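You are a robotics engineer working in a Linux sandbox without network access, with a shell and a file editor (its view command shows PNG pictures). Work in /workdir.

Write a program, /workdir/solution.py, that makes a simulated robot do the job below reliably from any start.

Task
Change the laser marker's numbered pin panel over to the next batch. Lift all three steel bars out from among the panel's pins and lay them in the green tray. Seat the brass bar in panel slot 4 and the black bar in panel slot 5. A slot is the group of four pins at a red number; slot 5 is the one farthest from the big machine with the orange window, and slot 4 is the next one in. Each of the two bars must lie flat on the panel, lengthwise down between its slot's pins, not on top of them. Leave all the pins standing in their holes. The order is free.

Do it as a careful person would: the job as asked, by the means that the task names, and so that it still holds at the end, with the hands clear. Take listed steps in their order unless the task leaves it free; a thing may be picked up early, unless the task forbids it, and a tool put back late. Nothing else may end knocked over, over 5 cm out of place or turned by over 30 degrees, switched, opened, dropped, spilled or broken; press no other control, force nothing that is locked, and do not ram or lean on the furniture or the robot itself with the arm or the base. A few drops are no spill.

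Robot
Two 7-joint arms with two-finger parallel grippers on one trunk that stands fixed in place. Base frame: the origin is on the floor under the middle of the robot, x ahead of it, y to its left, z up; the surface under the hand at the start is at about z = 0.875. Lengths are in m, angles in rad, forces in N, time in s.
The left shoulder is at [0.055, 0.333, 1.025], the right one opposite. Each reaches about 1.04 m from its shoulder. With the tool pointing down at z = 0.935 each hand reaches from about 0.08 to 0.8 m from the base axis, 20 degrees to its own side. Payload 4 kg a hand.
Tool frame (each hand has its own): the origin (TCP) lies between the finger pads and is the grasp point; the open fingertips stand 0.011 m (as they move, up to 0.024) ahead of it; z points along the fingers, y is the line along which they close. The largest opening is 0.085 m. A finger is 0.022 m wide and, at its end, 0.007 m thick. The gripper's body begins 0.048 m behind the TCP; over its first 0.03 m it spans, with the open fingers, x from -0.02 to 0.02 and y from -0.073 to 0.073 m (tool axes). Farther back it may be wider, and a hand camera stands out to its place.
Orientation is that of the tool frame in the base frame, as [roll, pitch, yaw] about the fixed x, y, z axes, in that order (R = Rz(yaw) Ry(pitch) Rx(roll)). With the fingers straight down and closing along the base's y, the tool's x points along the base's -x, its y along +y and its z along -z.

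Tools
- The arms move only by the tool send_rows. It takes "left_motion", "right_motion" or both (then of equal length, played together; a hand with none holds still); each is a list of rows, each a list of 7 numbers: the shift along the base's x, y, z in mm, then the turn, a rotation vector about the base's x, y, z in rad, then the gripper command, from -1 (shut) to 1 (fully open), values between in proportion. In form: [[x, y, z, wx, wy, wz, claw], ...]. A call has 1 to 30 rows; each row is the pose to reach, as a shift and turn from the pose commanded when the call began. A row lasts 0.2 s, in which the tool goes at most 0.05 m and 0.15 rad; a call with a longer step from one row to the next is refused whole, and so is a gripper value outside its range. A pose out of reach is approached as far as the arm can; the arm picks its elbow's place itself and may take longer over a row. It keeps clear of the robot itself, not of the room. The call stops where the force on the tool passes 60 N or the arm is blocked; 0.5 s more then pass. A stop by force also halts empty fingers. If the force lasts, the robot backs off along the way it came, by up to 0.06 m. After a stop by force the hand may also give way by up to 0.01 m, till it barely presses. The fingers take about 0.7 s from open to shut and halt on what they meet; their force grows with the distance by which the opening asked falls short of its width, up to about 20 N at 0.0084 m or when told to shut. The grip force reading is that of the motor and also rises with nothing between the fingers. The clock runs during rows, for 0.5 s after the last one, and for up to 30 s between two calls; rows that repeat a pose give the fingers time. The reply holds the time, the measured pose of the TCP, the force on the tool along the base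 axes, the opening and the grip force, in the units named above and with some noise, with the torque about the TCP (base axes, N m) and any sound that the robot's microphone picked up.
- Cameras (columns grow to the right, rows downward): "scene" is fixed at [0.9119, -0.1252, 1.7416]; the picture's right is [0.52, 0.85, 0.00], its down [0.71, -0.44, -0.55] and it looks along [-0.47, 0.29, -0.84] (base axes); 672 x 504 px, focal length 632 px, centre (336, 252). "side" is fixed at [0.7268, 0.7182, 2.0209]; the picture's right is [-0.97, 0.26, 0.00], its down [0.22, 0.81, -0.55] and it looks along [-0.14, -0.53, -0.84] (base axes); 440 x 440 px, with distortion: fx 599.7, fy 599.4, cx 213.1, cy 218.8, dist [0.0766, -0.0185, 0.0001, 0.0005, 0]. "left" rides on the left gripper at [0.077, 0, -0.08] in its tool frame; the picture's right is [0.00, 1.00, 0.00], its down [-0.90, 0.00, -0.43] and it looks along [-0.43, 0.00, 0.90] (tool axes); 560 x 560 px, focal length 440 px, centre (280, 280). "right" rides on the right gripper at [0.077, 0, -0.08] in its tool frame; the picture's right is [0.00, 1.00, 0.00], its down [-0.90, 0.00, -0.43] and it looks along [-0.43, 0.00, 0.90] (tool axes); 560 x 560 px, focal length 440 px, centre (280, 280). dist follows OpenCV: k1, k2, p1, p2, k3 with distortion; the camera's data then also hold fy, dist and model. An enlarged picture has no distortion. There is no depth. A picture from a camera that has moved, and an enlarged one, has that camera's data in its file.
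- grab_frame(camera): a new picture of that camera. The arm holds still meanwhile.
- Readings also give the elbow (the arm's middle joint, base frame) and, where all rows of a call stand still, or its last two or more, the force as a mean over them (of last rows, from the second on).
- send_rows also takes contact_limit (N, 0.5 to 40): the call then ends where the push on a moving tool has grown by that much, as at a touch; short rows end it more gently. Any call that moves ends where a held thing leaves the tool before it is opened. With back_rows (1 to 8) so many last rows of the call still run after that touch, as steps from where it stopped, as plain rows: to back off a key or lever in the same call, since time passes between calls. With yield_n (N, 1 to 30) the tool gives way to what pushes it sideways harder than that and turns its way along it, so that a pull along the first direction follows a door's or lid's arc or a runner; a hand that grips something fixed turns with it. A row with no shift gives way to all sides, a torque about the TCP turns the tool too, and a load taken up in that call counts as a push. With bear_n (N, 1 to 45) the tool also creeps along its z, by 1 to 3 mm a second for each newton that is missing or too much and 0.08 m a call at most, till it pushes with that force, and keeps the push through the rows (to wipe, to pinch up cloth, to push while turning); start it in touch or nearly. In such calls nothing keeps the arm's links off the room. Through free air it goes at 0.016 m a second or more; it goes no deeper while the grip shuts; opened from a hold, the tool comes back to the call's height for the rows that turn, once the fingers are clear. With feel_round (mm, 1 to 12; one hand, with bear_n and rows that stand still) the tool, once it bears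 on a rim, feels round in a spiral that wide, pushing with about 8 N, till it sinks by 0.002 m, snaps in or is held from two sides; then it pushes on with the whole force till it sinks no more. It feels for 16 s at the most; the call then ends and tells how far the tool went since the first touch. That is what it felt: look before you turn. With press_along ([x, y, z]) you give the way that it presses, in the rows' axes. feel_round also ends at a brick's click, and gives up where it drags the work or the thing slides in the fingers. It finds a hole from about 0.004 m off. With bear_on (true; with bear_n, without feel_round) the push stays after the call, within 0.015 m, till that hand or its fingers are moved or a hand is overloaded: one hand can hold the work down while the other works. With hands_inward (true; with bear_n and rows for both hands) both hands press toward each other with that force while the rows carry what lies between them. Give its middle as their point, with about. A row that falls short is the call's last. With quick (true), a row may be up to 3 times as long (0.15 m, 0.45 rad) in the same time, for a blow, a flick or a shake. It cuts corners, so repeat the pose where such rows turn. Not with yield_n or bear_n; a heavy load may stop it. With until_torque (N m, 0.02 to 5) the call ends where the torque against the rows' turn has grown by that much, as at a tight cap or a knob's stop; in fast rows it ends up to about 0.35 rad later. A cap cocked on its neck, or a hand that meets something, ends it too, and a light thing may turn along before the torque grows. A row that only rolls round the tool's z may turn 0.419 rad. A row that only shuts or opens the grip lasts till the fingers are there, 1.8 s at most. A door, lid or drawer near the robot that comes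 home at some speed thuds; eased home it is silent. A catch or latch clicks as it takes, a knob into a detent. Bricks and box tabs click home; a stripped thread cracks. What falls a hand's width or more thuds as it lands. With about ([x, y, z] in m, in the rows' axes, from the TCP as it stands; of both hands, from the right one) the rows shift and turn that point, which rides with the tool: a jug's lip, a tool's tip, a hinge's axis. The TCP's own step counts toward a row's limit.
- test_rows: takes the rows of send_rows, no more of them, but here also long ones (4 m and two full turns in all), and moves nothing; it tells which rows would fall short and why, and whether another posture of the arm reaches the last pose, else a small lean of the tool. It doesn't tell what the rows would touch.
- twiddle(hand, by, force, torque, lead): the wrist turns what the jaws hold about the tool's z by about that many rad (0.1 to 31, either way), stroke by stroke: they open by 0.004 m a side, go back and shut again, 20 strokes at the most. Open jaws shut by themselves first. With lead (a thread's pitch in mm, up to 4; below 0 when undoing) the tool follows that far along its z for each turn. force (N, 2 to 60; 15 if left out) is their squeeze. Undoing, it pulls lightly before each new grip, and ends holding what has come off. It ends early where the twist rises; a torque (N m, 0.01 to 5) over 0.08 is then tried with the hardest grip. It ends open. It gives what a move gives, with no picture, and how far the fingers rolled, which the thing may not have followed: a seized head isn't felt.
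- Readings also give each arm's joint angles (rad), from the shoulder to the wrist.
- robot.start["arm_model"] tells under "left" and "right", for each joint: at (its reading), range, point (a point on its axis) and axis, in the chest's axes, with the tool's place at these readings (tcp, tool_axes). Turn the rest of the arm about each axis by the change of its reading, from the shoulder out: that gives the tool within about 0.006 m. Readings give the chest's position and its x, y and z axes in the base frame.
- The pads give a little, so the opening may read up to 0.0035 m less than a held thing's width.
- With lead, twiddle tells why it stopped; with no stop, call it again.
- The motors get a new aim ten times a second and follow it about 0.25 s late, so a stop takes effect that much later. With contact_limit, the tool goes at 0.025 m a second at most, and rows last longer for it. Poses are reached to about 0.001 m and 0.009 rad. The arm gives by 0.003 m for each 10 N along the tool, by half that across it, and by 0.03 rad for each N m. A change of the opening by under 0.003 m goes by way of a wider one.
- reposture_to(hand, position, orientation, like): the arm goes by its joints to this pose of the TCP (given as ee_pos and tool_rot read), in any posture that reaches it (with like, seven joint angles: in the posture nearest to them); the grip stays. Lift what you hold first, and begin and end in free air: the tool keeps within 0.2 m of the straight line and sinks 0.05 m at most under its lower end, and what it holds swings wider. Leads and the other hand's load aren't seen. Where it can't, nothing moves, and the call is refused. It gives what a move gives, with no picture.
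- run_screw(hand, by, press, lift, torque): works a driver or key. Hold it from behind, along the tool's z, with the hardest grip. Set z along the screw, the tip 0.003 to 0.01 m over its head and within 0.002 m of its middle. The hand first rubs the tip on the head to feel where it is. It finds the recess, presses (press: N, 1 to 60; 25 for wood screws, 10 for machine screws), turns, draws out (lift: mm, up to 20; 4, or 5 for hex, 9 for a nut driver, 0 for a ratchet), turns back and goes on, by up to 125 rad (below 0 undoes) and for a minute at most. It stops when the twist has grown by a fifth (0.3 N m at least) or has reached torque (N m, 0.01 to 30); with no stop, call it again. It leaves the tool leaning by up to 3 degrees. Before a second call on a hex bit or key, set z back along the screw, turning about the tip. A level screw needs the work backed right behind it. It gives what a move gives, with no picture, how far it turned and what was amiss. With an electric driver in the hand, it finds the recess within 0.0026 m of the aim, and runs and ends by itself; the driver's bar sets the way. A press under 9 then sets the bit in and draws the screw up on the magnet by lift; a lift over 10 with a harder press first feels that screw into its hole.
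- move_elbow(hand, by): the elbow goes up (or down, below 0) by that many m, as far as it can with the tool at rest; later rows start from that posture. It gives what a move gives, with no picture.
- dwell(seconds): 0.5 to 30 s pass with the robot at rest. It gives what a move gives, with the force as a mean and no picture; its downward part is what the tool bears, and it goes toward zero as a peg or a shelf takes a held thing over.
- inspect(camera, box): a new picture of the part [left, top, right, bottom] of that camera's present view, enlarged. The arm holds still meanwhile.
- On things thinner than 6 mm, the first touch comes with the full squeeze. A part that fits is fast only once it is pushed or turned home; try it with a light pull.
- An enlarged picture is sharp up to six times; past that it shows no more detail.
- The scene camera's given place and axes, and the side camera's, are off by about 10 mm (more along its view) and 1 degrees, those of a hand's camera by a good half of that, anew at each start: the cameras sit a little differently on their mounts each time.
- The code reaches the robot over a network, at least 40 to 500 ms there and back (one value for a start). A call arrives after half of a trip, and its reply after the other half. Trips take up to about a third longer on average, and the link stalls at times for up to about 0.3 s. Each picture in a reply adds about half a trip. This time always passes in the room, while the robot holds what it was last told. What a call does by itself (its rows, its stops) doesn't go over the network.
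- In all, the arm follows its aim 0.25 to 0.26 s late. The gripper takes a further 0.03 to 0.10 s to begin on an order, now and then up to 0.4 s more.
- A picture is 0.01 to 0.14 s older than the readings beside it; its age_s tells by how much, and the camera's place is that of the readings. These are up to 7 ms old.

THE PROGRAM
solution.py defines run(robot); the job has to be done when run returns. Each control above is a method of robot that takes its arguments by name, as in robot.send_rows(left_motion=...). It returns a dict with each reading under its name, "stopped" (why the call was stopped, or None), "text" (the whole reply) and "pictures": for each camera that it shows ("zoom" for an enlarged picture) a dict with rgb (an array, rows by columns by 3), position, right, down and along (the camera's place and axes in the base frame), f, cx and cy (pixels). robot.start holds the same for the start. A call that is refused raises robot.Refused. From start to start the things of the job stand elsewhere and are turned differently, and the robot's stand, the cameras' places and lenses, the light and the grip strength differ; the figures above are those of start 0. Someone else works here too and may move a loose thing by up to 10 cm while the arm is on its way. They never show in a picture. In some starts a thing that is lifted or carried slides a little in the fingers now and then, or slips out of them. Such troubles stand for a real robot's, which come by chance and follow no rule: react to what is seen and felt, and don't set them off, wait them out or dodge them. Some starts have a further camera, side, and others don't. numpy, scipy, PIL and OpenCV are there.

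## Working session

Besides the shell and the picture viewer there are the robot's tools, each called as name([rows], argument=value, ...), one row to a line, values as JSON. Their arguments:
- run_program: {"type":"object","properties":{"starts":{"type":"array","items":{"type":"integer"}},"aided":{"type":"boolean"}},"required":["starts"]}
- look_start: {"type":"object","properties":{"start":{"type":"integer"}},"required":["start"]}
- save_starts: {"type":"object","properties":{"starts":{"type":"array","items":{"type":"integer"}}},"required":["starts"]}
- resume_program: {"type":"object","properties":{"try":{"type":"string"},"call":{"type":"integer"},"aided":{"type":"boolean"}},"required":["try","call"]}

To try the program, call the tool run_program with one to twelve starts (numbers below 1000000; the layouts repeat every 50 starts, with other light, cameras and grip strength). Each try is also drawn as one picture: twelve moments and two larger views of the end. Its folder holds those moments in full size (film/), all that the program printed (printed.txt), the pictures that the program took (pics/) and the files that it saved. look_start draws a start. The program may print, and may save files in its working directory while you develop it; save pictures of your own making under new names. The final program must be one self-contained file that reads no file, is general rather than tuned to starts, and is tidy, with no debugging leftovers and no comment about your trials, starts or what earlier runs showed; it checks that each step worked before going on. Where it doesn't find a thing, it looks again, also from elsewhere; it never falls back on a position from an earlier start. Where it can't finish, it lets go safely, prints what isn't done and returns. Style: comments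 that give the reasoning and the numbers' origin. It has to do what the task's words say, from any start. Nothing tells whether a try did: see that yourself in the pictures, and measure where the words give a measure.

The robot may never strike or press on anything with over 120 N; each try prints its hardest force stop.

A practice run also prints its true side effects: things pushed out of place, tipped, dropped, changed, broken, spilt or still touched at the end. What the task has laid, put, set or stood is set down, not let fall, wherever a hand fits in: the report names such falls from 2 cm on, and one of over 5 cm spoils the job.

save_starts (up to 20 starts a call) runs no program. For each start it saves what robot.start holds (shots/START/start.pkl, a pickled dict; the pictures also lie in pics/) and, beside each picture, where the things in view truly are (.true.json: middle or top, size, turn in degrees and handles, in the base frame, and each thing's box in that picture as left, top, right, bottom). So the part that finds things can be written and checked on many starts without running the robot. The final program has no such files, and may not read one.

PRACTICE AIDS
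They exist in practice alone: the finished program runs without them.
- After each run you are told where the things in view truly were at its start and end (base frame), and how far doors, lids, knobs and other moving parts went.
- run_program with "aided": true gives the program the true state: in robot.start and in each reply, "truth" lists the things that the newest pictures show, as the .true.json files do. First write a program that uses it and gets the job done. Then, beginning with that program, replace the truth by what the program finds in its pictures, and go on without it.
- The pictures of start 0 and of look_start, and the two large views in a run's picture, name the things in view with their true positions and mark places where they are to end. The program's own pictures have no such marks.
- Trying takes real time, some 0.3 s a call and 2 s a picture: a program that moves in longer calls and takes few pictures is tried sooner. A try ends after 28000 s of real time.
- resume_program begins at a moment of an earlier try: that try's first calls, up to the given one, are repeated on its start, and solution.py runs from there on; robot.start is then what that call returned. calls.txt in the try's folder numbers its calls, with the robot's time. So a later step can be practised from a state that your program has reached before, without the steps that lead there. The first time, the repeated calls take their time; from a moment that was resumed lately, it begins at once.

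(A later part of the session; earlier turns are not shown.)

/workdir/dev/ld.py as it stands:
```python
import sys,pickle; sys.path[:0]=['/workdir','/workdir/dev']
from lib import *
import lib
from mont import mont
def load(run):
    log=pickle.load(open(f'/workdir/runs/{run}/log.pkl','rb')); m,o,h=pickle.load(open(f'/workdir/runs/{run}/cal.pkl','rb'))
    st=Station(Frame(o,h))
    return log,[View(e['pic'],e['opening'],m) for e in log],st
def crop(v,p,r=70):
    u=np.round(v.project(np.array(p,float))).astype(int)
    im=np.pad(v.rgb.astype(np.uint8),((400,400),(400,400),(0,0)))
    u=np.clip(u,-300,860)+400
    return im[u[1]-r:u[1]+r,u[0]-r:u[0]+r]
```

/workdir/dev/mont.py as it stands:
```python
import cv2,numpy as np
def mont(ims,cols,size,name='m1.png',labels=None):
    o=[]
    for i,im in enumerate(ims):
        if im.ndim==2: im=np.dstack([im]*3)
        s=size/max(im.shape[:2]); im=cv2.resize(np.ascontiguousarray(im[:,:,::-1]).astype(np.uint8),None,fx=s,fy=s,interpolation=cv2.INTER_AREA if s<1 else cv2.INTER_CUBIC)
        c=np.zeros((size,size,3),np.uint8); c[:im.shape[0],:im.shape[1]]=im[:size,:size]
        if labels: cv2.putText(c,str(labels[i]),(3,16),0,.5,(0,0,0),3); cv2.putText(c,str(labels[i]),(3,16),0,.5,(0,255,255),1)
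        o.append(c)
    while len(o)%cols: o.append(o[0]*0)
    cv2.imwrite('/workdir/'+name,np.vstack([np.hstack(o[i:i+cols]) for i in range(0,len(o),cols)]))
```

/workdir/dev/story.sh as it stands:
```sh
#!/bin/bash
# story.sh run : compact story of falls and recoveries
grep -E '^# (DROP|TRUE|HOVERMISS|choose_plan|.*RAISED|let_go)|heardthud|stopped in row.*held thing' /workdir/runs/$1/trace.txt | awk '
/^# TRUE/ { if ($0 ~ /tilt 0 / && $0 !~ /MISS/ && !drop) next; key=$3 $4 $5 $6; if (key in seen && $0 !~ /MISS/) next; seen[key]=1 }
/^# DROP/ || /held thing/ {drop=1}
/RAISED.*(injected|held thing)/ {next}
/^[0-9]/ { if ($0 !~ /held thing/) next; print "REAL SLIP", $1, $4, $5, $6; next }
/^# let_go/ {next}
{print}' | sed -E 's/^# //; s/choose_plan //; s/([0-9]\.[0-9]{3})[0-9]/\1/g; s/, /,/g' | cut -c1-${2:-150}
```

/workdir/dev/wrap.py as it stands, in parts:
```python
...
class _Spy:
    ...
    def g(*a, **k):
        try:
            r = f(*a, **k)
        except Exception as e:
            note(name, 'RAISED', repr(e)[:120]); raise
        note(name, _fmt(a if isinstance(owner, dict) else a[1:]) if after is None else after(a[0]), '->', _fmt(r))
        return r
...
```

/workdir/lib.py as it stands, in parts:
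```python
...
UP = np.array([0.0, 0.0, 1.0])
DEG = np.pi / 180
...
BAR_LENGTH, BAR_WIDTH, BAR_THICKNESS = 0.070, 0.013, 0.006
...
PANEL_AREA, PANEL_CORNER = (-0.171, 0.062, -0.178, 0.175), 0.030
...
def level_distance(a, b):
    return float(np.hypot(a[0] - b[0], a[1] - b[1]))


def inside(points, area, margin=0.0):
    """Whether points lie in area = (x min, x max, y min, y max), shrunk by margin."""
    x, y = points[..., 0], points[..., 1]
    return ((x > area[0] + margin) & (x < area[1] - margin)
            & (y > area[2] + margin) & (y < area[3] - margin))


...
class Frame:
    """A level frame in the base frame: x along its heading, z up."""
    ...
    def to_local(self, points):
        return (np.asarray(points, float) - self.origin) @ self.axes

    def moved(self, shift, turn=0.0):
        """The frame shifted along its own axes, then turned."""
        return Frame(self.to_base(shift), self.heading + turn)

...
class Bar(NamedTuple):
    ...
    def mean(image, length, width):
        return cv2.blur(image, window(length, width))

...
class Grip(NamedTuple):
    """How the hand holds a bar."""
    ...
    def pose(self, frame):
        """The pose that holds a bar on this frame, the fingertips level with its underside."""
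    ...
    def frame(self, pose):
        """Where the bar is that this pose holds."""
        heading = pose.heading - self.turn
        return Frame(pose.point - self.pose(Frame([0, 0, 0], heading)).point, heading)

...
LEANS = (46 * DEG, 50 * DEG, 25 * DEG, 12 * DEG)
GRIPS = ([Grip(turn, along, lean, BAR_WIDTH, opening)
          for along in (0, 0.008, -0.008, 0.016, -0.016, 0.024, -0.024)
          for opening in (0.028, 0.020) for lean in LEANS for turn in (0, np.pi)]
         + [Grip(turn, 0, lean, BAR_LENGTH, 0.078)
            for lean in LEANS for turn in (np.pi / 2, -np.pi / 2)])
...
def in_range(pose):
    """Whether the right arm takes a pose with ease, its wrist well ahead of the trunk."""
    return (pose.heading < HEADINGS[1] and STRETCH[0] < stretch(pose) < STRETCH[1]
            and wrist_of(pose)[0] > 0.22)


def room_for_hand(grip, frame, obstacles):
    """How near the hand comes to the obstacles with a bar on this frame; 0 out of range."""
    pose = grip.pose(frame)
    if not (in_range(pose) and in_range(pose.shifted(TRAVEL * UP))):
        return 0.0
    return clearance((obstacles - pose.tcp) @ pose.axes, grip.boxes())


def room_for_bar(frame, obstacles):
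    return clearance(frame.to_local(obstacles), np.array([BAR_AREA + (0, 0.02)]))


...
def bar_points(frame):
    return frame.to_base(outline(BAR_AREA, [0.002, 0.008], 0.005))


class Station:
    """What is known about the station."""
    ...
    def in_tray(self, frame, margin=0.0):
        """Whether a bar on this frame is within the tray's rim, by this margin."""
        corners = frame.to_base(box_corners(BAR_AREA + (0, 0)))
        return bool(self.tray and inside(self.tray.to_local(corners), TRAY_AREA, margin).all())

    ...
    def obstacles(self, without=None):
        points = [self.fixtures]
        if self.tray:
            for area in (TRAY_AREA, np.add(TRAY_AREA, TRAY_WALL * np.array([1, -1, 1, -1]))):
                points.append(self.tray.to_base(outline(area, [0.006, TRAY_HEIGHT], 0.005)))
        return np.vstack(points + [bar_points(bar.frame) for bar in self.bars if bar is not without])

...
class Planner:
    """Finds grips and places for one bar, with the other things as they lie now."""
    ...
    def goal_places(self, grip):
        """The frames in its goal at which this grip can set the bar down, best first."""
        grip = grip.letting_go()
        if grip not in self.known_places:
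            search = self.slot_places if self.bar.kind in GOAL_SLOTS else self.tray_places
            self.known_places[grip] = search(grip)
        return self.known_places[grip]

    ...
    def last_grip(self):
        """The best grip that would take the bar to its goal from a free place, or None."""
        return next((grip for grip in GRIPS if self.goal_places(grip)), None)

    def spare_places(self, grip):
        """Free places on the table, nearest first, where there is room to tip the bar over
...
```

run_program(starts=[26,3,7,12,16,23], aided=true)

```text
start 26: the program ran to its end; ended at 924 s after 353 calls; force stops 0; side effects: none; picture: runs/012_start26/film.png
truly, at the start (base frame, m): steel bar middle [0.69, 0.285, 0.965], turned 135.0 degrees; done tray top [0.398, -0.056, 0.88], turned -69.0 degrees; brass bar middle [0.474, 0.12, 0.878], turned 135.0 degrees; panel slot 4 top [0.687, 0.282, 0.962], turned 135.0 degrees; black aluminium bar middle [0.556, 0.035, 0.88], turned -158.0 degrees; panel slot 5 top [0.636, 0.333, 0.962], turned 135.0 degrees; steel bar middle [0.737, 0.232, 0.965], turned 135.0 degrees; steel bar middle [0.788, 0.181, 0.965], turned 135.0 degrees; marked-parts tray middle [0.398, -0.056, 0.882], turned -69.0 degrees; locating pin middle [0.61, 0.322, 0.963], turned 135.0 degrees; locating pin middle [0.625, 0.307, 0.963], turned 135.0 degrees
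truly, at the end (base frame, m): steel bar middle [0.398, -0.022, 0.883], turned 8.0 degrees; done tray top [0.396, -0.058, 0.88], turned -66.0 degrees; brass bar middle [0.689, 0.283, 0.965], turned 135.0 degrees; panel slot 4 top [0.687, 0.282, 0.962], turned 135.0 degrees; black aluminium bar middle [0.636, 0.335, 0.965], turned 135.0 degrees; panel slot 5 top [0.636, 0.333, 0.962], turned 135.0 degrees; steel bar middle [0.359, -0.024, 0.883], turned 39.0 degrees; steel bar middle [0.408, -0.087, 0.883], turned -126.0 degrees; marked-parts tray middle [0.396, -0.058, 0.882], turned -66.0 degrees; gauge lever middle [0.321, 0.859, 1.07], turned to -0.0 degrees (shut 0.0, open 30.0); gauge plunger middle [0.356, 0.823, 1.012], slid to -0.0 (shut 0.0, open 0.014); thickness gauge middle [0.339, 0.806, 0.98], turned 135.0 degrees; degreaser spray middle [0.216, 0.88, 1.01], turned -60.0 degrees; station three button flap middle [0.577, -0.388, 0.893], turned to -0.0 degrees (shut 0.0, open 115.0); station three start button middle [0.583, -0.393, 0.891], slid to -0.0 (shut 0.0, open 0.004); station two button flap middle [0.754, -0.211, 0.893], turned to -0.0 degrees (shut 0.0, open 115.0)
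truly, parts that move: gauge lever turns from 0 (shut) to 30 (open) degrees: -0 at the start, -0 to -0 on the way, -0 at the end; gauge plunger slides from 0 (shut) to 14 (open) mm: -0 at the start, -0 to -0 on the way, -0 at the end; station three button flap turns from 0 (shut) to 115 (open) degrees: -0 at the start, -0 to -0 on the way, -0 at the end; station three start button slides from 0 (shut) to 4 (open) mm: -0 at the start, -0 to -0 on the way, -0 at the end; station two button flap turns from 0 (shut) to 115 (open) degrees: -0 at the start, -0 to -0 on the way, -0 at the end; station two start button slides from 0 (shut) to 4 (open) mm: -0 at the start, -0 to -0 on the way, -0 at the end
Setback: injected: the held thing left the tool
Setback: injected: the held thing left the tool
Setback: injected: the held thing left the tool
Setback: the bar or the tray is no longer where it was
Setback: injected: the held thing left the tool
Setback: injected: the held thing left the tool
The panel is changed over.

start 3: the program ran to its end; ended at 779 s after 299 calls; force stops 0; side effects: none; picture: runs/012_start3/film.png
truly, at the start (base frame, m): steel bar middle [0.69, 0.215, 0.965], turned 135.0 degrees; done tray top [0.372, -0.02, 0.879], turned 72.0 degrees; brass bar middle [0.474, 0.049, 0.878], turned 135.0 degrees; panel slot 4 top [0.687, 0.212, 0.962], turned 135.0 degrees; black aluminium bar middle [0.544, -0.021, 0.88], turned 135.0 degrees; panel slot 5 top [0.636, 0.262, 0.962], turned 135.0 degrees; steel bar middle [0.737, 0.161, 0.965], turned 135.0 degrees; steel bar middle [0.788, 0.111, 0.965], turned 135.0 degrees; locating pin middle [0.61, 0.251, 0.963], turned 135.0 degrees; locating pin middle [0.625, 0.236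, 0.963], turned 135.0 degrees; locating pin middle [0.647, 0.288, 0.963], turned 135.0 degrees; locating pin middle [0.662, 0.273, 0.963], turned 135.0 degrees; marked-parts tray middle [0.372, -0.02, 0.881], turned 72.0 degrees; locating pin middle [0.661, 0.201, 0.963], turned 135.0 degrees; locating pin middle [0.698, 0.238, 0.963], turned 135.0 degrees; locating pin middle [0.676, 0.186, 0.963], turned 135.0 degrees
truly, at the end (base frame, m): steel bar middle [0.358, -0.061, 0.882], turned -138.0 degrees; done tray top [0.372, -0.02, 0.879], turned 72.0 degrees; brass bar middle [0.691, 0.213, 0.965], turned 135.0 degrees; panel slot 4 top [0.687, 0.212, 0.962], turned 135.0 degrees; black aluminium bar middle [0.636, 0.264, 0.965], turned 135.0 degrees; panel slot 5 top [0.636, 0.262, 0.962], turned 135.0 degrees; steel bar middle [0.369, -0.016, 0.882], turned -138.0 degrees; steel bar middle [0.38, 0.026, 0.882], turned -138.0 degrees; gauge lever middle [0.321, 0.788, 1.07], turned to -0.0 degrees (shut 0.0, open 30.0); marked-parts tray middle [0.372, -0.02, 0.881], turned 72.0 degrees; gauge plunger middle [0.356, 0.752, 1.012], slid to -0.0 (shut 0.0, open 0.014); degreaser spray middle [0.216, 0.81, 1.01], turned -60.0 degrees; thickness gauge middle [0.339, 0.735, 0.98], turned 135.0 degrees; station three button flap middle [0.577, -0.459, 0.893], turned to -0.0 degrees (shut 0.0, open 115.0); station three start button middle [0.583, -0.464, 0.891], slid to -0.0 (shut 0.0, open 0.004); station two button flap middle [0.754, -0.282, 0.893], turned to -0.0 degrees (shut 0.0, open 115.0)
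truly, parts that move: gauge lever turns from 0 (shut) to 30 (open) degrees: -0 at the start, -0 to -0 on the way, -0 at the end; gauge plunger slides from 0 (shut) to 14 (open) mm: -0 at the start, -0 to -0 on the way, -0 at the end; station three button flap turns from 0 (shut) to 115 (open) degrees: -0 at the start, -0 to -0 on the way, -0 at the end; station three start button slides from 0 (shut) to 4 (open) mm: -0 at the start, -0 to -0 on the way, -0 at the end; station two button flap turns from 0 (shut) to 115 (open) degrees: -0 at the start, -0 to -0 on the way, -0 at the end; station two start button slides from 0 (shut) to 4 (open) mm: -0 at the start, -0 to -0 on the way, -0 at the end
Setback: injected: the held thing left the tool
Setback: injected: the held thing left the tool
Setback: injected: the held thing left the tool
Setback: injected: the held thing left the tool
Setback: injected: the held thing left the tool
Setback: the bar or the tray is no longer where it was
The panel is changed over.

start 7: the program ran to its end; ended at 784 s after 280 calls; force stops 0; side effects: none; picture: runs/012_start7/film.png
truly, at the start (base frame, m): steel bar middle [0.69, 0.215, 0.965], turned 135.0 degrees; done tray top [0.373, -0.002, 0.88], turned -59.0 degrees; brass bar middle [0.474, 0.049, 0.878], turned 135.0 degrees; panel slot 4 top [0.687, 0.212, 0.962], turned 135.0 degrees; black aluminium bar middle [0.52, -0.043, 0.88], turned -48.0 degrees; panel slot 5 top [0.636, 0.262, 0.962], turned 135.0 degrees; steel bar middle [0.737, 0.161, 0.965], turned 135.0 degrees; steel bar middle [0.788, 0.111, 0.965], turned 135.0 degrees; marked-parts tray middle [0.373, -0.002, 0.882], turned -59.0 degrees; locating pin middle [0.61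, 0.251, 0.963], turned 135.0 degrees; locating pin middle [0.625, 0.236, 0.963], turned 135.0 degrees; locating pin middle [0.647, 0.288, 0.963], turned 135.0 degrees; locating pin middle [0.661, 0.201, 0.963], turned 135.0 degrees; locating pin middle [0.662, 0.273, 0.963], turned 135.0 degrees; locating pin middle [0.676, 0.186, 0.963], turned 135.0 degrees; locating pin middle [0.698, 0.238, 0.963], turned 135.0 degrees
truly, at the end (base frame, m): steel bar middle [0.368, 0.014, 0.883], turned 123.0 degrees; done tray top [0.375, -0.001, 0.88], turned -57.0 degrees; brass bar middle [0.686, 0.213, 0.965], turned 135.0 degrees; panel slot 4 top [0.687, 0.212, 0.962], turned 135.0 degrees; black aluminium bar middle [0.639, 0.263, 0.965], turned -45.0 degrees; panel slot 5 top [0.636, 0.262, 0.962], turned 135.0 degrees; steel bar middle [0.404, -0.033, 0.884], turned -162.0 degrees; steel bar middle [0.342, 0.049, 0.882], turned -57.0 degrees; gauge lever middle [0.321, 0.788, 1.07], turned to -0.0 degrees (shut 0.0, open 30.0); marked-parts tray middle [0.375, -0.001, 0.882], turned -57.0 degrees; gauge plunger middle [0.356, 0.752, 1.012], slid to -0.0 (shut 0.0, open 0.014); degreaser spray middle [0.216, 0.81, 1.01], turned -60.0 degrees; thickness gauge middle [0.339, 0.735, 0.98], turned 135.0 degrees; glass cleaner spray middle [0.156, 0.919, 1.01], turned -75.0 degrees; parts scale middle [0.495, 0.608, 0.884], turned 135.0 degrees
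truly, parts that move: gauge lever turns from 0 (shut) to 30 (open) degrees: -0 at the start, -0 to -0 on the way, -0 at the end; gauge plunger slides from 0 (shut) to 14 (open) mm: -0 at the start, -0 to -0 on the way, -0 at the end
Setback: injected: the held thing left the tool
Setback: injected: the held thing left the tool
Setback: injected: the held thing left the tool
Setback: injected: the held thing left the tool
Setback: injected: the held thing left the tool
The panel is changed over.

start 12: the program ran to its end; ended at 649 s after 238 calls; force stops 0; side effects: none; picture: runs/012_start12/film.png
truly, at the start (base frame, m): steel bar middle [0.725, 0.25, 0.965], turned 135.0 degrees; done tray top [0.411, 0.032, 0.88], turned -61.0 degrees; brass bar middle [0.509, 0.085, 0.878], turned 135.0 degrees; panel slot 4 top [0.722, 0.247, 0.962], turned 135.0 degrees; black aluminium bar middle [0.58, 0.014, 0.88], turned 135.0 degrees; panel slot 5 top [0.672, 0.298, 0.962], turned 135.0 degrees; steel bar middle [0.773, 0.196, 0.965], turned 135.0 degrees; steel bar middle [0.823, 0.146, 0.965], turned 135.0 degrees; marked-parts tray middle [0.411, 0.032, 0.882], turned -61.0 degrees; locating pin middle [0.646, 0.287, 0.963], turned 135.0 degrees; locating pin middle [0.661, 0.272, 0.963], turned 135.0 degrees; locating pin middle [0.683, 0.324, 0.963], turned 135.0 degrees; locating pin middle [0.698, 0.309, 0.963], turned 135.0 degrees; locating pin middle [0.696, 0.236, 0.963], turned 135.0 degrees; locating pin middle [0.711, 0.221, 0.963], turned 135.0 degrees; locating pin middle [0.733, 0.273, 0.963], turned 135.0 degrees
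truly, at the end (base frame, m): steel bar middle [0.392, 0.078, 0.883], turned -135.0 degrees; done tray top [0.411, 0.032, 0.88], turned -61.0 degrees; brass bar middle [0.722, 0.249, 0.965], turned 135.0 degrees; panel slot 4 top [0.722, 0.247, 0.962], turned 135.0 degrees; black aluminium bar middle [0.672, 0.299, 0.965], turned 135.0 degrees; panel slot 5 top [0.672, 0.298, 0.962], turned 135.0 degrees; steel bar middle [0.431, -0.006, 0.883], turned 180.0 degrees; steel bar middle [0.397, 0.023, 0.883], turned 30.0 degrees; marked-parts tray middle [0.411, 0.032, 0.882], turned -61.0 degrees; gauge lever middle [0.356, 0.823, 1.07], turned to -0.0 degrees (shut 0.0, open 30.0); gauge plunger middle [0.392, 0.788, 1.012], slid to -0.0 (shut 0.0, open 0.014); degreaser spray middle [0.251, 0.845, 1.01], turned -60.0 degrees; thickness gauge middle [0.375, 0.771, 0.98], turned 135.0 degrees; station three button flap middle [0.613, -0.423, 0.893], turned to -0.0 degrees (shut 0.0, open 115.0); station three start button middle [0.618, -0.428, 0.891], slid to -0.0 (shut 0.0, open 0.004); station two button flap middle [0.79, -0.246, 0.893], turned to -0.0 degrees (shut 0.0, open 115.0)
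truly, parts that move: gauge lever turns from 0 (shut) to 30 (open) degrees: -0 at the start, -0 to -0 on the way, -0 at the end; gauge plunger slides from 0 (shut) to 14 (open) mm: -0 at the start, -0 to -0 on the way, -0 at the end; station three button flap turns from 0 (shut) to 115 (open) degrees: -0 at the start, -0 to -0 on the way, -0 at the end; station three start button slides from 0 (shut) to 4 (open) mm: -0 at the start, -0 to -0 on the way, -0 at the end; station two button flap turns from 0 (shut) to 115 (open) degrees: -0 at the start, -0 to -0 on the way, -0 at the end; station two start button slides from 0 (shut) to 4 (open) mm: -0 at the start, -0 to -0 on the way, -0 at the end
Setback: injected: the held thing left the tool
Setback: injected: the held thing left the tool
Setback: injected: the held thing left the tool
Setback: injected: the held thing left the tool
Setback: injected: the held thing left the tool
The panel is changed over.

start 16: the program ran to its end; ended at 1353 s after 456 calls; force stops 0; side effects: none; picture: runs/012_start16/film.png
truly, at the start (base frame, m): steel bar middle [0.725, 0.25, 0.965], turned 135.0 degrees; done tray top [0.394, -0.005, 0.879], turned 80.0 degrees; brass bar middle [0.509, 0.085, 0.878], turned 135.0 degrees; panel slot 4 top [0.722, 0.247, 0.962], turned 135.0 degrees; black aluminium bar middle [0.58, 0.014, 0.88], turned 135.0 degrees; panel slot 5 top [0.672, 0.298, 0.962], turned 135.0 degrees; steel bar middle [0.773, 0.197, 0.965], turned 135.0 degrees; steel bar middle [0.823, 0.146, 0.965], turned 135.0 degrees; marked-parts tray middle [0.394, -0.005, 0.881], turned 80.0 degrees; locating pin middle [0.646, 0.287, 0.963], turned 135.0 degrees; locating pin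 middle [0.661, 0.272, 0.963], turned 135.0 degrees; locating pin middle [0.683, 0.324, 0.963], turned 135.0 degrees; locating pin middle [0.696, 0.236, 0.963], turned 135.0 degrees; locating pin middle [0.698, 0.309, 0.963], turned 135.0 degrees; locating pin middle [0.711, 0.221, 0.963], turned 135.0 degrees; locating pin middle [0.733, 0.273, 0.963], turned 135.0 degrees
truly, at the end (base frame, m): steel bar middle [0.399, -0.04, 0.882], turned -126.0 degrees; done tray top [0.395, -0.003, 0.879], turned 80.0 degrees; brass bar middle [0.722, 0.248, 0.965], turned 135.0 degrees; panel slot 4 top [0.722, 0.247, 0.962], turned 135.0 degrees; black aluminium bar middle [0.671, 0.299, 0.965], turned 135.0 degrees; panel slot 5 top [0.672, 0.298, 0.962], turned 135.0 degrees; steel bar middle [0.403, 0.039, 0.882], turned -130.0 degrees; steel bar middle [0.395, -0.005, 0.882], turned -130.0 degrees; marked-parts tray middle [0.395, -0.003, 0.881], turned 80.0 degrees; gauge lever middle [0.356, 0.823, 1.07], turned to -0.0 degrees (shut 0.0, open 30.0); gauge plunger middle [0.392, 0.788, 1.012], slid to -0.0 (shut 0.0, open 0.014); degreaser spray middle [0.251, 0.845, 1.01], turned -60.0 degrees; thickness gauge middle [0.375, 0.771, 0.98], turned 135.0 degrees; station three button flap middle [0.613, -0.423, 0.893], turned to -0.0 degrees (shut 0.0, open 115.0); station three start button middle [0.618, -0.428, 0.891], slid to -0.0 (shut 0.0, open 0.004); glass cleaner spray trigger middle [0.181, 0.99, 1.1], turned to -0.0 degrees (shut 0.0, open 20.0)
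truly, parts that move: gauge lever turns from 0 (shut) to 30 (open) degrees: -0 at the start, -0 to -0 on the way, -0 at the end; gauge plunger slides from 0 (shut) to 14 (open) mm: -0 at the start, -0 to -0 on the way, -0 at the end; glass cleaner spray trigger turns from 0 (shut) to 20 (open) degrees: -0 at the start, -0 to -0 on the way, -0 at the end; station three button flap turns from 0 (shut) to 115 (open) degrees: -0 at the start, -0 to -0 on the way, -0 at the end; station three start button slides from 0 (shut) to 4 (open) mm: -0 at the start, -0 to -0 on the way, -0 at the end
Setback: injected: the held thing left the tool
Setback: injected: the held thing left the tool
Setback: injected: the held thing left the tool
Setback: injected: the held thing left the tool
Setback: injected: the held thing left the tool
Setback: no grip was found for the bars that are left
Setback: no grip was found for the bars that are left
Setback: no grip was found for the bars that are left
Setback: no grip was found for the bars that are left
Setback: no grip was found for the bars that are left
Setback: no grip was found for the bars that are left
Setback: no grip was found for the bars that are left
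Setback: no grip was found for the bars that are left
Setback: no grip was found for the bars that are left
Setback: no grip was found for the bars that are left
Setback: no grip was found for the bars that are left
Setback: no grip was found for the bars that are left
Setback: no grip was found for the bars that are left
Setback: no grip was found for the bars that are left
Setback: no grip was found for the bars that are left
Setback: no grip was found for the bars that are left
Setback: no grip was found for the bars that are left
Setback: no grip was found for the bars that are left
Setback: no grip was found for the bars that are left
Not done: only 2 of the steel bars lie in the tray.

start 23: the program ran to its end; ended at 1983 s after 589 calls; force stops 0; side effects: none; picture: runs/012_start23/film.png
truly, at the start (base frame, m): steel bar middle [0.69, 0.215, 0.965], turned 135.0 degrees; done tray top [0.489, -0.178, 0.881], turned -85.0 degrees; brass bar middle [0.474, 0.049, 0.878], turned 135.0 degrees; panel slot 4 top [0.687, 0.212, 0.962], turned 135.0 degrees; black aluminium bar middle [0.562, -0.016, 0.88], turned 179.0 degrees; panel slot 5 top [0.636, 0.262, 0.962], turned 135.0 degrees; steel bar middle [0.737, 0.161, 0.965], turned 135.0 degrees; steel bar middle [0.788, 0.111, 0.965], turned 135.0 degrees; gauge plunger middle [0.356, 0.752, 1.012], slid to -0.0 (shut 0.0, open 0.014); thickness gauge middle [0.339, 0.735, 0.98], turned 135.0 degrees; degreaser spray middle [0.216, 0.81, 1.01], turned -60.0 degrees; marked-parts tray middle [0.489, -0.178, 0.883], turned -85.0 degrees; parts scale middle [0.495, 0.608, 0.884], turned 135.0 degrees; parts scale tare button middle [0.517, 0.708, 0.894], slid to -0.0 (shut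 0.0, open 0.002); glass cleaner spray middle [0.156, 0.919, 1.01], turned -75.0 degrees; locating pin middle [0.661, 0.201, 0.963], turned 135.0 degrees
truly, at the end (base frame, m): steel bar middle [0.485, -0.148, 0.884], turned -26.0 degrees; done tray top [0.489, -0.178, 0.88], turned -85.0 degrees; brass bar middle [0.689, 0.212, 0.965], turned 135.0 degrees; panel slot 4 top [0.687, 0.212, 0.962], turned 135.0 degrees; black aluminium bar middle [0.638, 0.264, 0.965], turned 135.0 degrees; panel slot 5 top [0.636, 0.262, 0.962], turned 135.0 degrees; steel bar middle [0.474, -0.225, 0.883], turned 19.0 degrees; steel bar middle [0.509, -0.194, 0.883], turned -177.0 degrees; marked-parts tray middle [0.489, -0.178, 0.882], turned -85.0 degrees; gauge plunger middle [0.356, 0.752, 1.012], slid to -0.0 (shut 0.0, open 0.014); degreaser spray middle [0.216, 0.81, 1.01], turned -60.0 degrees; thickness gauge middle [0.339, 0.735, 0.98], turned 135.0 degrees; station three button flap middle [0.577, -0.459, 0.893], turned to -0.0 degrees (shut 0.0, open 115.0); station three start button middle [0.583, -0.464, 0.891], slid to -0.0 (shut 0.0, open 0.004); glass cleaner spray middle [0.156, 0.919, 1.01], turned -75.0 degrees; station two button flap middle [0.754, -0.282, 0.893], turned to -0.0 degrees (shut 0.0, open 115.0)
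truly, parts that move: gauge plunger slides from 0 (shut) to 14 (open) mm: -0 at the start, -0 to -0 on the way, -0 at the end; parts scale tare button slides from 0 (shut) to 2 (open) mm: -0 at the start, -0 to -0 on the way, -0 at the end; station three button flap turns from 0 (shut) to 115 (open) degrees: -0 at the start, -0 to -0 on the way, -0 at the end; station three start button slides from 0 (shut) to 4 (open) mm: -0 at the start, -0 to -0 on the way, -0 at the end; station two button flap turns from 0 (shut) to 115 (open) degrees: -0 at the start, -0 to -0 on the way, -0 at the end; station two start button slides from 0 (shut) to 4 (open) mm: -0 at the start, -0 to -0 on the way, -0 at the end
Setback: stopped in row 16 (right hand): the held thing left the tool; the commanded pose is now the measured one
Setback: stopped in row 7 (right hand): the held thing left the tool; the commanded pose is now the measured one
Setback: injected: the held thing left the tool
Setback: injected: the held thing left the tool
Setback: injected: the held thing left the tool
Setback: injected: the held thing left the tool
Setback: injected: the held thing left the tool
Setback: stopped in row 7 (right hand): the held thing left the tool; the commanded pose is now the measured one
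Setback: stopped in row 10 (right hand): the held thing left the tool; the commanded pose is now the measured one
Setback: no grip was found for the bars that are left
Setback: no grip was found for the bars that are left
Setback: no grip was found for the bars that are left
Setback: no grip was found for the bars that are left
Setback: no grip was found for the bars that are left
Setback: no grip was found for the bars that are left
Setback: no grip was found for the bars that are left
Setback: no grip was found for the bars that are left
Setback: no grip was found for the bars that are left
Setback: no grip was found for the bars that are left
Setback: no grip was found for the bars that are left
Setback: no grip was found for the bars that are left
Setback: no grip was found for the bars that are left
Setback: no grip was found for the bars that are left
The panel is changed over.
```

```bash
cd /workdir; for s in 16 23; do echo == $s; dev/story.sh 012_start$s 170 | grep -v "tilt 0 " | uniq -c | cut -c5- | head -60 ; done; grep "^# survey" runs/012_start16/trace.txt | tail -1 | cut -c1-500
```

```text
== 16
  1 [steelF([0.824,0.146,0.961],45.1)r0.52] -> [G(t0 a0 l46 o0.028) F([0.394,-0.005,0.879],139.6) True]
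  1 [steelF([0.726,0.249,0.961],45.1)r0.43] -> [G(t0 a0 l46 o0.028) F([0.386,-0.049,0.879],139.6) True]
  1 DROP steel at [-0.45,0.101,-0.055]
  1 [steelF([0.773,0.196,0.961],45.1)r0.45] -> [G(t0 a0 l46 o0.028) F([0.402,0.041,0.879],139.6) True]
  1 DROP steel at [-0.25,0.073,-0.053]
  1 TRUE steel [-0.231,0.045,-0.083] yaw -58.0 tilt 13 [0.875,0.884] 0.272 pics 19-23
  1 [steelF([0.400,-0.040,0.879],145.1)r0.48] -> None
  1 [steelF([0.578,0.065,0.876],170.1)r0.27] -> [G(t180 a0 l46 o0.028) F([0.402,0.041,0.879],319.6) True]
  1 DROP steel at [-0.231,0.044,-0.072]
  1 TRUE steel [-0.23,0.046,-0.083] yaw -58.0 tilt 11 [0.875,0.883] 0.277 pics 24-28
  1 [steelF([0.399,-0.041,0.879],145.1)r0.48] -> None
  1 [steelF([0.579,0.065,0.876],165.1)r0.28] -> [G(t180 a0 l46 o0.028) F([0.402,0.041,0.879],319.6) True]
  1 [steelF([0.399,-0.041,0.879],145.1)r0.48] -> None
  1 [blackF([0.580,0.014,0.876],45.1)r0.54] -> [G(t0 a0 l46 o0.028) F([0.672,0.297,0.961],45.1) True]
  1 DROP black at [0.002,0.144,0.025]
  1 TRUE black [0.002,0.144,0.007] yaw -14.0 tilt 90 [0.962,0.975] 0.286 pics 33-37
  1 [blackF([0.672,0.299,0.961],50.1)r0.29] -> [G(t0 a0 l46 o0.028) F([0.672,0.297,0.961],45.1) True]
  1 [steelF([0.399,-0.041,0.879],145.1)r0.49] -> None
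  1 [blackF([0.562,0.058,0.876],45.1)r0.55] -> [G(t0 a0 l46 o0.028) F([0.672,0.297,0.961],45.1) True]
  1 DROP black at [-0.244,0.055,-0.075]
  1 [steelF([0.400,-0.040,0.879],145.1)r0.49] -> None
  1 [blackF([0.561,0.060,0.876],45.1)r0.55] -> [G(t0 a0 l46 o0.028) F([0.672,0.297,0.961],45.1) True]
  1 [steelF([0.400,-0.040,0.879],145.1)r0.49] -> None
  1 [brassF([0.509,0.083,0.876],45.1)r0.48] -> [G(t0 a0 l46 o0.028) F([0.723,0.247,0.961],45.1) True]
  1 [steelF([0.400,-0.040,0.879],145.1)r0.49] -> None
  1 [steelF([0.399,-0.041,0.879],145.1)r0.49] -> None
  2 [steelF([0.400,-0.040,0.879],145.1)r0.49] -> None
  1 [steelF([0.400,-0.040,0.879],145.1)r0.47] -> None
  1 [steelF([0.399,-0.041,0.879],145.1)r0.49] -> None
  1 [steelF([0.399,-0.041,0.879],145.1)r0.48] -> None
  1 [steelF([0.400,-0.040,0.879],145.1)r0.49] -> None
  1 [steelF([0.399,-0.041,0.879],145.1)r0.49] -> None
  1 [steelF([0.399,-0.041,0.879],145.1)r0.47] -> None
  1 [steelF([0.400,-0.040,0.879],145.1)r0.48] -> None
  1 [steelF([0.400,-0.040,0.879],145.1)r0.47] -> None
  1 [steelF([0.400,-0.040,0.879],145.1)r0.49] -> None
  1 [steelF([0.400,-0.040,0.879],145.1)r0.50] -> None
  1 [steelF([0.400,-0.040,0.879],145.1)r0.49] -> None
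  1 [steelF([0.399,-0.041,0.879],145.1)r0.48] -> None
  3 [steelF([0.400,-0.040,0.879],145.1)r0.48] -> None
== 23
  1 [steelF([0.787,0.110,0.962],45.0)r0.43] -> [G(t0 a0 l46 o0.028) F([0.489,-0.176,0.880],139.5) True]
  1 REAL SLIP 29 [0.605,-0.081,0.908]
  1 TRUE steel [-0.233,-0.084,-0.081] yaw -233.0 tilt 90 [0.875,0.888] 0.267 pics 11-33
  1 [steelF([0.688,0.215,0.962],45.0)r0.53] -> [G(t0 a0 l46 o0.028) F([0.487,-0.178,0.880],139.5) True]
  1 REAL SLIP 87 [0.643,0.088,0.994]
  1 [steelF([0.736,0.161,0.962],45.0)r0.40] -> None
  1 [steelF([0.694,0.159,0.962],200.0)r0.39] -> [G(t180 a0.008 l46 o0.02) F([0.487,-0.178,0.880],319.5) True]
  1 DROP steel at [-0.09,0.014,0.033]
  1 [steelF([0.737,0.160,0.962],45.0)r0.41] -> None
  1 [steelF([0.689,0.163,0.962],190.0)r0.39] -> [G(t180 a0.016 l46 o0.02) F([0.487,-0.178,0.880],319.5) True]
  1 DROP steel at [-0.246,0.061,0.032]
  1 TRUE steel [-0.282,0.092,-0.084] yaw -7.0 tilt 180 [0.875,0.881] 0.413 pics 64-73
  1 [steelF([0.737,0.160,0.962],45.0)r0.36] -> [G(t0 a0 l46 o0.028) F([0.487,-0.178,0.880],139.5) True]
  1 DROP steel at [0.0,-0.0,0.014]
  1 [steelF([0.737,0.162,0.962],45.0)r0.30] -> [G(t0 a0 l46 o0.028) F([0.487,-0.178,0.880],139.5) True]
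  1 DROP steel at [-0.271,-0.045,-0.053]
  1 [steelF([0.472,0.028,0.877],220.0)r0.44] -> [G(t-90 a0 l46 o0.078) F([0.485,-0.148,0.880],424.5) True]
  1 [steelF([0.600,-0.029,0.877],45.0)r0.36] -> [G(t0 a0 l46 o0.028) F([0.473,-0.224,0.880],109.5) True]
  1 DROP steel at [-0.46,-0.086,-0.077]
  1 TRUE steel [-0.47,-0.082,-0.079] yaw -295.0 tilt 1 [0.879,0.886] 0.471 pics 98-107
  1 [steelF([0.461,-0.227,0.880],110.0)r0.47] -> [G(t0 a-0.024 l46 o0.02) F([0.507,-0.191,0.880],439.5) True]
  1 REAL SLIP 315 [0.480,-0.239,0.995]
  1 TRUE steel [-0.466,-0.109,-0.075] yaw -128.0 tilt 173 [0.88,0.894] 0.380 pics 108-112
  1 [steelF([0.484,-0.244,0.877],100.0)r0.38] -> [G(t0 a0 l46 o0.028) F([0.473,-0.224,0.880],109.5) True]
  1 [steelF([0.632,-0.062,0.877],80.0)r0.28] -> [G(t0 a0 l46 o0.028) F([0.508,-0.206,0.880],439.5) True]
  1 [steelF([0.607,-0.057,0.877],220.0)r0.32] -> [G(t180 a0 l46 o0.028) F([0.508,-0.206,0.880],259.5) True]
  1 REAL SLIP 373 [0.508,-0.206,0.907]
  1 TRUE steel [-0.383,-0.077,-0.074] yaw 28.0 tilt 15 [0.88,0.897] 0.409 pics 122-126
  1 [steelF([0.519,-0.164,0.877],75.0)r0.41] -> None
  1 [brassF([0.472,0.049,0.877],45.0)r0.51] -> [G(t0 a0 l46 o0.028) F([0.686,0.212,0.962],45.0) True]
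  1 [steelF([0.519,-0.164,0.877],75.0)r0.41] -> None
  1 [blackF([0.561,-0.014,0.877],90.0)r0.46] -> [G(t0 a0 l46 o0.028) F([0.635,0.263,0.962],45.0) True]
  1 [steelF([0.519,-0.164,0.877],75.0)r0.41] -> None
  2 [steelF([0.519,-0.166,0.877],75.0)r0.40] -> None
  1 [steelF([0.519,-0.166,0.877],75.0)r0.42] -> None
  1 [steelF([0.519,-0.164,0.877],75.0)r0.39] -> None
  1 [steelF([0.519,-0.166,0.877],75.0)r0.41] -> None
  1 [steelF([0.519,-0.164,0.877],75.0)r0.41] -> None
  1 [steelF([0.519,-0.166,0.877],75.0)r0.40] -> None
  1 [steelF([0.519,-0.166,0.877],75.0)r0.41] -> None
  1 [steelF([0.519,-0.164,0.877],75.0)r0.40] -> None
  2 [steelF([0.519,-0.166,0.877],75.0)r0.41] -> None
  1 [steelF([0.519,-0.166,0.877],75.0)r0.39] -> None
  1 [steelF([0.519,-0.164,0.877],75.0)r0.38] -> None
  1 [steelF([0.518,-0.166,0.880],75.0)r0.39] -> [G(t0 a-0.024 l46 o0.02) F([0.507,-0.191,0.880],94.5) True]
# survey tray F([0.3945, -0.0024, 0.8745],79.6)[steelF([0.4029, 0.0386, 0.8795],140.1)r0.52 steelF([0.3952, -0.0045, 0.8795],140.1)r0.52 steelF([0.4002, -0.0406, 0.8795],145.1)r0.48 blackF([0.6727, 0.2992, 0.9615],45.1)r0.47 brassF([0.7222, 0.2483, 0.9615],45.1)r0.45] pending 1 -> None
```

View /workdir/runs/012_start16/film.png

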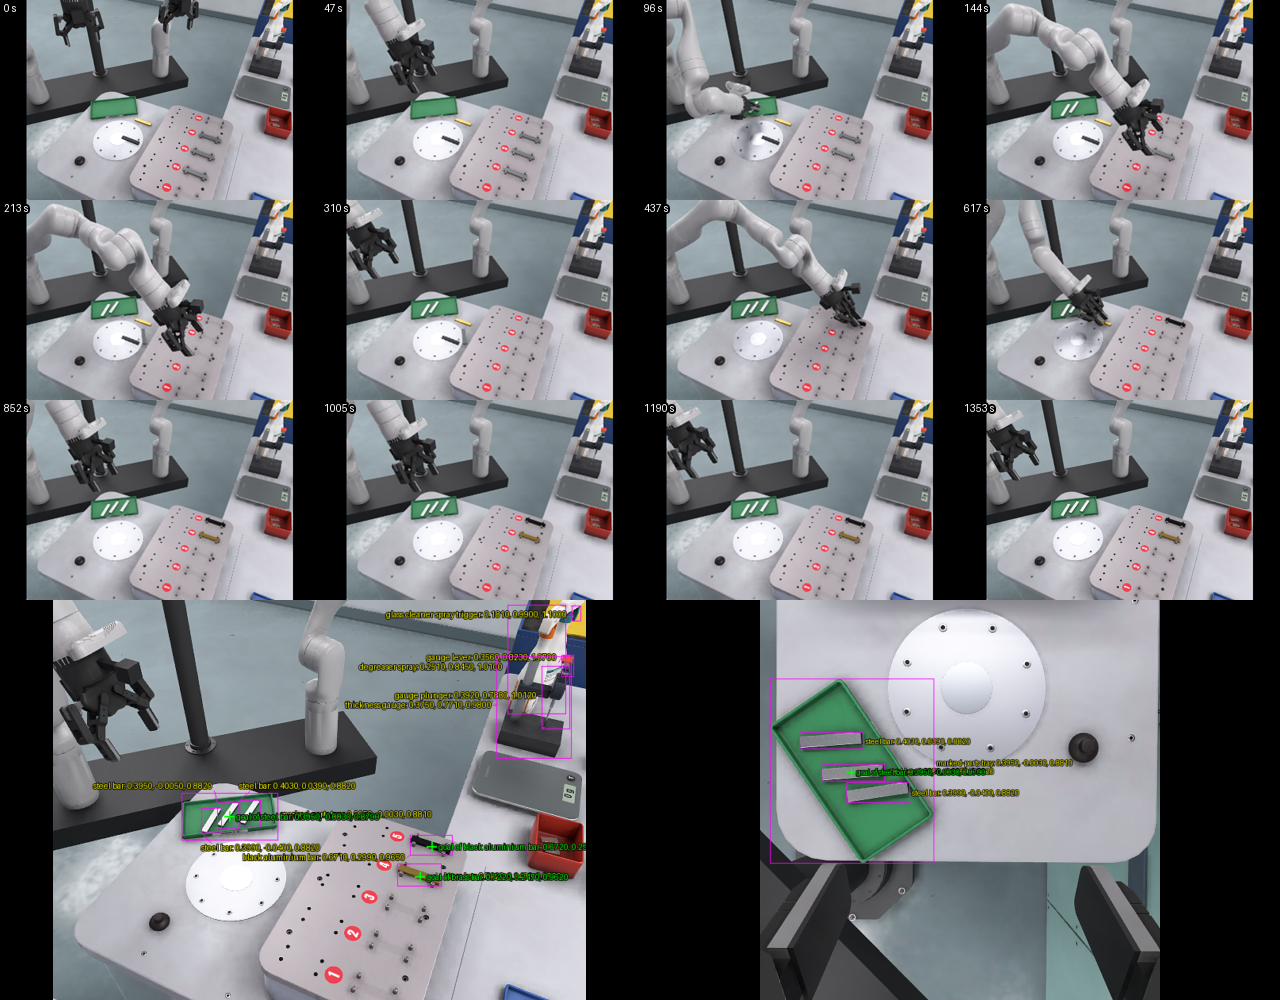

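```bash
cd /workdir/dev && cat > b7.py <<'E'
from ld import *
import re
def state(run,k):
    m,o,h=pickle.load(open(f'/workdir/runs/{run}/cal.pkl','rb')); st=Station(Frame(o,h))
    L=[l for l in open(f'/workdir/runs/{run}/trace.txt') if l.startswith('# survey tray')][k]
    F=re.findall(r'([a-z]*)F\(\[([^\]]*)\],([-0-9.]+)\)',L)
    fr=lambda f:Frame(eval('['+f[1]+']'),float(f[2])*DEG)
    st.tray=fr(F[0]); st.bars=[Bar(f[0],fr(f),.5) for f in F[1:]]
    return st
def draw(st):
    im=np.full((500,500,3),255,np.uint8); c=st.tray.origin
    for p in st.obstacles():
        u=((p-c)[:2]*[1,-1]*1500+250).astype(int); cv2.circle(im,tuple(map(int,u)),1,(0,0,0),-1)
    return im
if __name__=='__main__':
  ims=[]
  for run,k,pos in (('012_start16',-1,(.4,-.04)),('012_start23',-4,(.519,-.165)),('012_start23',2,(.737,.16))):
    st=state(run,k); bar=min(st.bars,key=lambda b:level_distance(b.frame.origin,pos)); P=Planner(st,bar); ims.append(draw(st))
    R=sorted(((room_for_hand(g,bar.frame,P.obstacles),in_range(g.pose(bar.frame)),g) for g in GRIPS),key=lambda r:-r[0])
    print(run,sum(r[1] for r in R),'in range')
    for r in R[:5]: print('  ',round(r[0]*1000,1),r[2].turn,r[2].along,round(r[2].lean/DEG),r[2].opening,len(P.goal_places(r[2])),len(list(P.spare_places(r[2]))))
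    print('  last',P.last_grip())
  mont(ims,3,400)
E
python b7.py
```

```text
012_start16 34 in range
   0.8 3.141592653589793 0.024 25 0.02 13 413
   0.7 3.141592653589793 0.016 12 0.02 13 429
   0.5 3.141592653589793 0.024 12 0.02 9 420
   0.2 3.141592653589793 -0.016 12 0.02 8 433
   0.2 3.141592653589793 0 25 0.02 14 428
  last Grip(turn=0, along=0, lean=0.8028514559173916, width=0.013, opening=0.028)
012_start23 59 in range
   0.2 0 -0.024 50 0.02 1 200
   0.2 0 -0.024 46 0.02 1 245
   0.1 0 -0.024 25 0.02 2 301
   0.1 0 -0.024 12 0.02 1 304
   0.0 0 0 46 0.028 4 290
  last Grip(turn=0, along=0, lean=0.8028514559173916, width=0.013, opening=0.028)
012_start23 30 in range
   0.5 0 0.016 50 0.028 140 78
   0.1 0 0.016 46 0.028 150 93
   0.1 0 0.016 50 0.02 140 81
   0.0 0 0 46 0.028 146 93
   0.0 3.141592653589793 0 46 0.028 146 93
  last Grip(turn=0, along=0, lean=0.8028514559173916, width=0.013, opening=0.028)
```

View /workdir/m1.png

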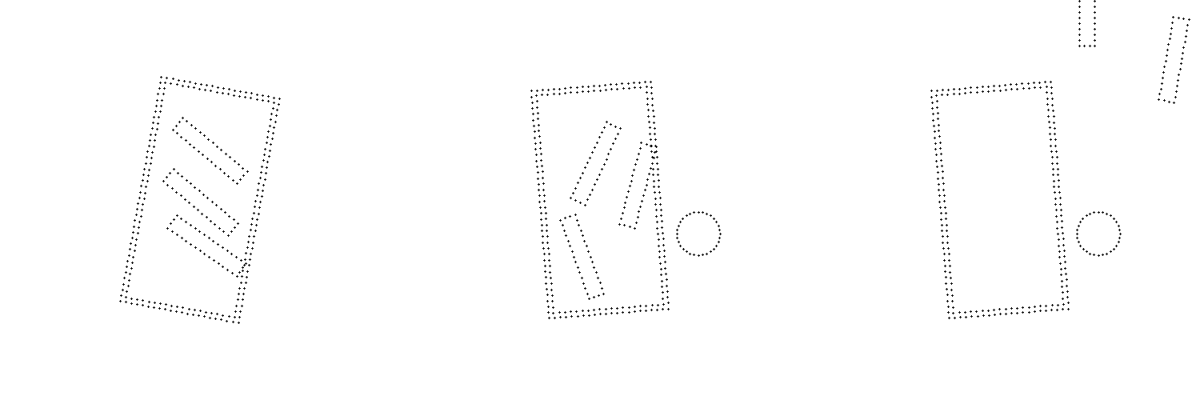

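```bash
cd /workdir/dev && cat > b8.py <<'E'
from b7 import *
import multiprocessing as mp
runs=['012_start16','012_start23','012_start3','012_start12','011_start19','011_start14','011_start20','011_start5','011_start2','012_start26']
def grips(alongs,ops,leans): return ([Grip(turn, along, lean, BAR_WIDTH, opening) for along in alongs for opening in ops for lean in leans for turn in (0, np.pi)]+[Grip(turn, 0, lean, BAR_LENGTH, 0.078) for lean in leans for turn in (np.pi / 2, -np.pi / 2)])
A=(0,.008,-.008,.016,-.016,.024,-.024)
SETS=[grips(A,(.02,),LEANS),grips(A,(.017,),LEANS),grips(A+(.03,-.03),(.017,),LEANS)]
def one(run):
    rng=np.random.default_rng(1); end=state(run,-1); start=state(run,0); out={}
    steel=[b for b in end.bars if b.kind=='steel' and end.in_tray(b.frame)]
    for where in ('tray','table','panel'):
        n=0
        while n<25:
            st=end; k=rng.integers(3)
            st.bars=steel[:k]+[b for b in start.bars if b.kind!='steel']+[b for b in start.bars if b.kind=='steel'][k+1:]
            h=rng.uniform(0,2*np.pi)
            if where=='tray':
                f=st.tray.moved([rng.uniform(-.08,.08),rng.uniform(-.04,.04),.002],h)
                if st.in_tray(f): f=f.moved(.003*UP)
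                elif not st.in_tray(f,-.01): continue
            elif where=='table':
                f=st.table.moved([rng.uniform(-.36,-.17),rng.uniform(-.15,.15),.002],h)
                if st.in_tray(f,-.04): continue
            else: f=st.panel.moved([rng.uniform(-.16,.04),rng.uniform(-.1,.15),0],h)
            if room_for_bar(f,np.vstack([bar_points(b.frame) for b in st.bars]))<.0002 or room_for_bar(f,st.fixtures)<.0002: continue
            if where=='table' and np.any(inside(st.panel.to_local(bar_points(f)),PANEL_AREA)): continue
            n+=1; O=st.obstacles(); O=O[np.linalg.norm(O-f.origin,axis=1)<.45]
            out.setdefault(where,[]).append([any(room_for_hand(g,f,O)>.0015 for g in S) for S in SETS]+[st.in_tray(f,.004)])
    return out
with mp.Pool(2) as P: R=P.map(one,runs)
for w in ('tray','table','panel'):
    a=np.array(sum((r[w] for r in R),[])); print(w,a[:,:3].mean(0).round(2),'or lies in tray',(a[:,:3]|a[:,3:]).mean(0).round(2),[int(np.sum(~np.array(r[w])[:,2])) for r in R])
E
time python b8.py
```

```text
tray [0.78 0.81 0.81] or lies in tray [0.86 0.86 0.86] [6, 6, 4, 4, 6, 3, 3, 5, 6, 5]
table [1. 1. 1.] or lies in tray [1. 1. 1.] [0, 0, 0, 0, 0, 0, 0, 0, 0, 0]
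panel [0.91 0.91 0.91] or lies in tray [0.91 0.91 0.91] [2, 3, 2, 2, 2, 3, 2, 2, 2, 2]
real	0m32.574s
user	0m40.255s
sys	0m10.920s
```

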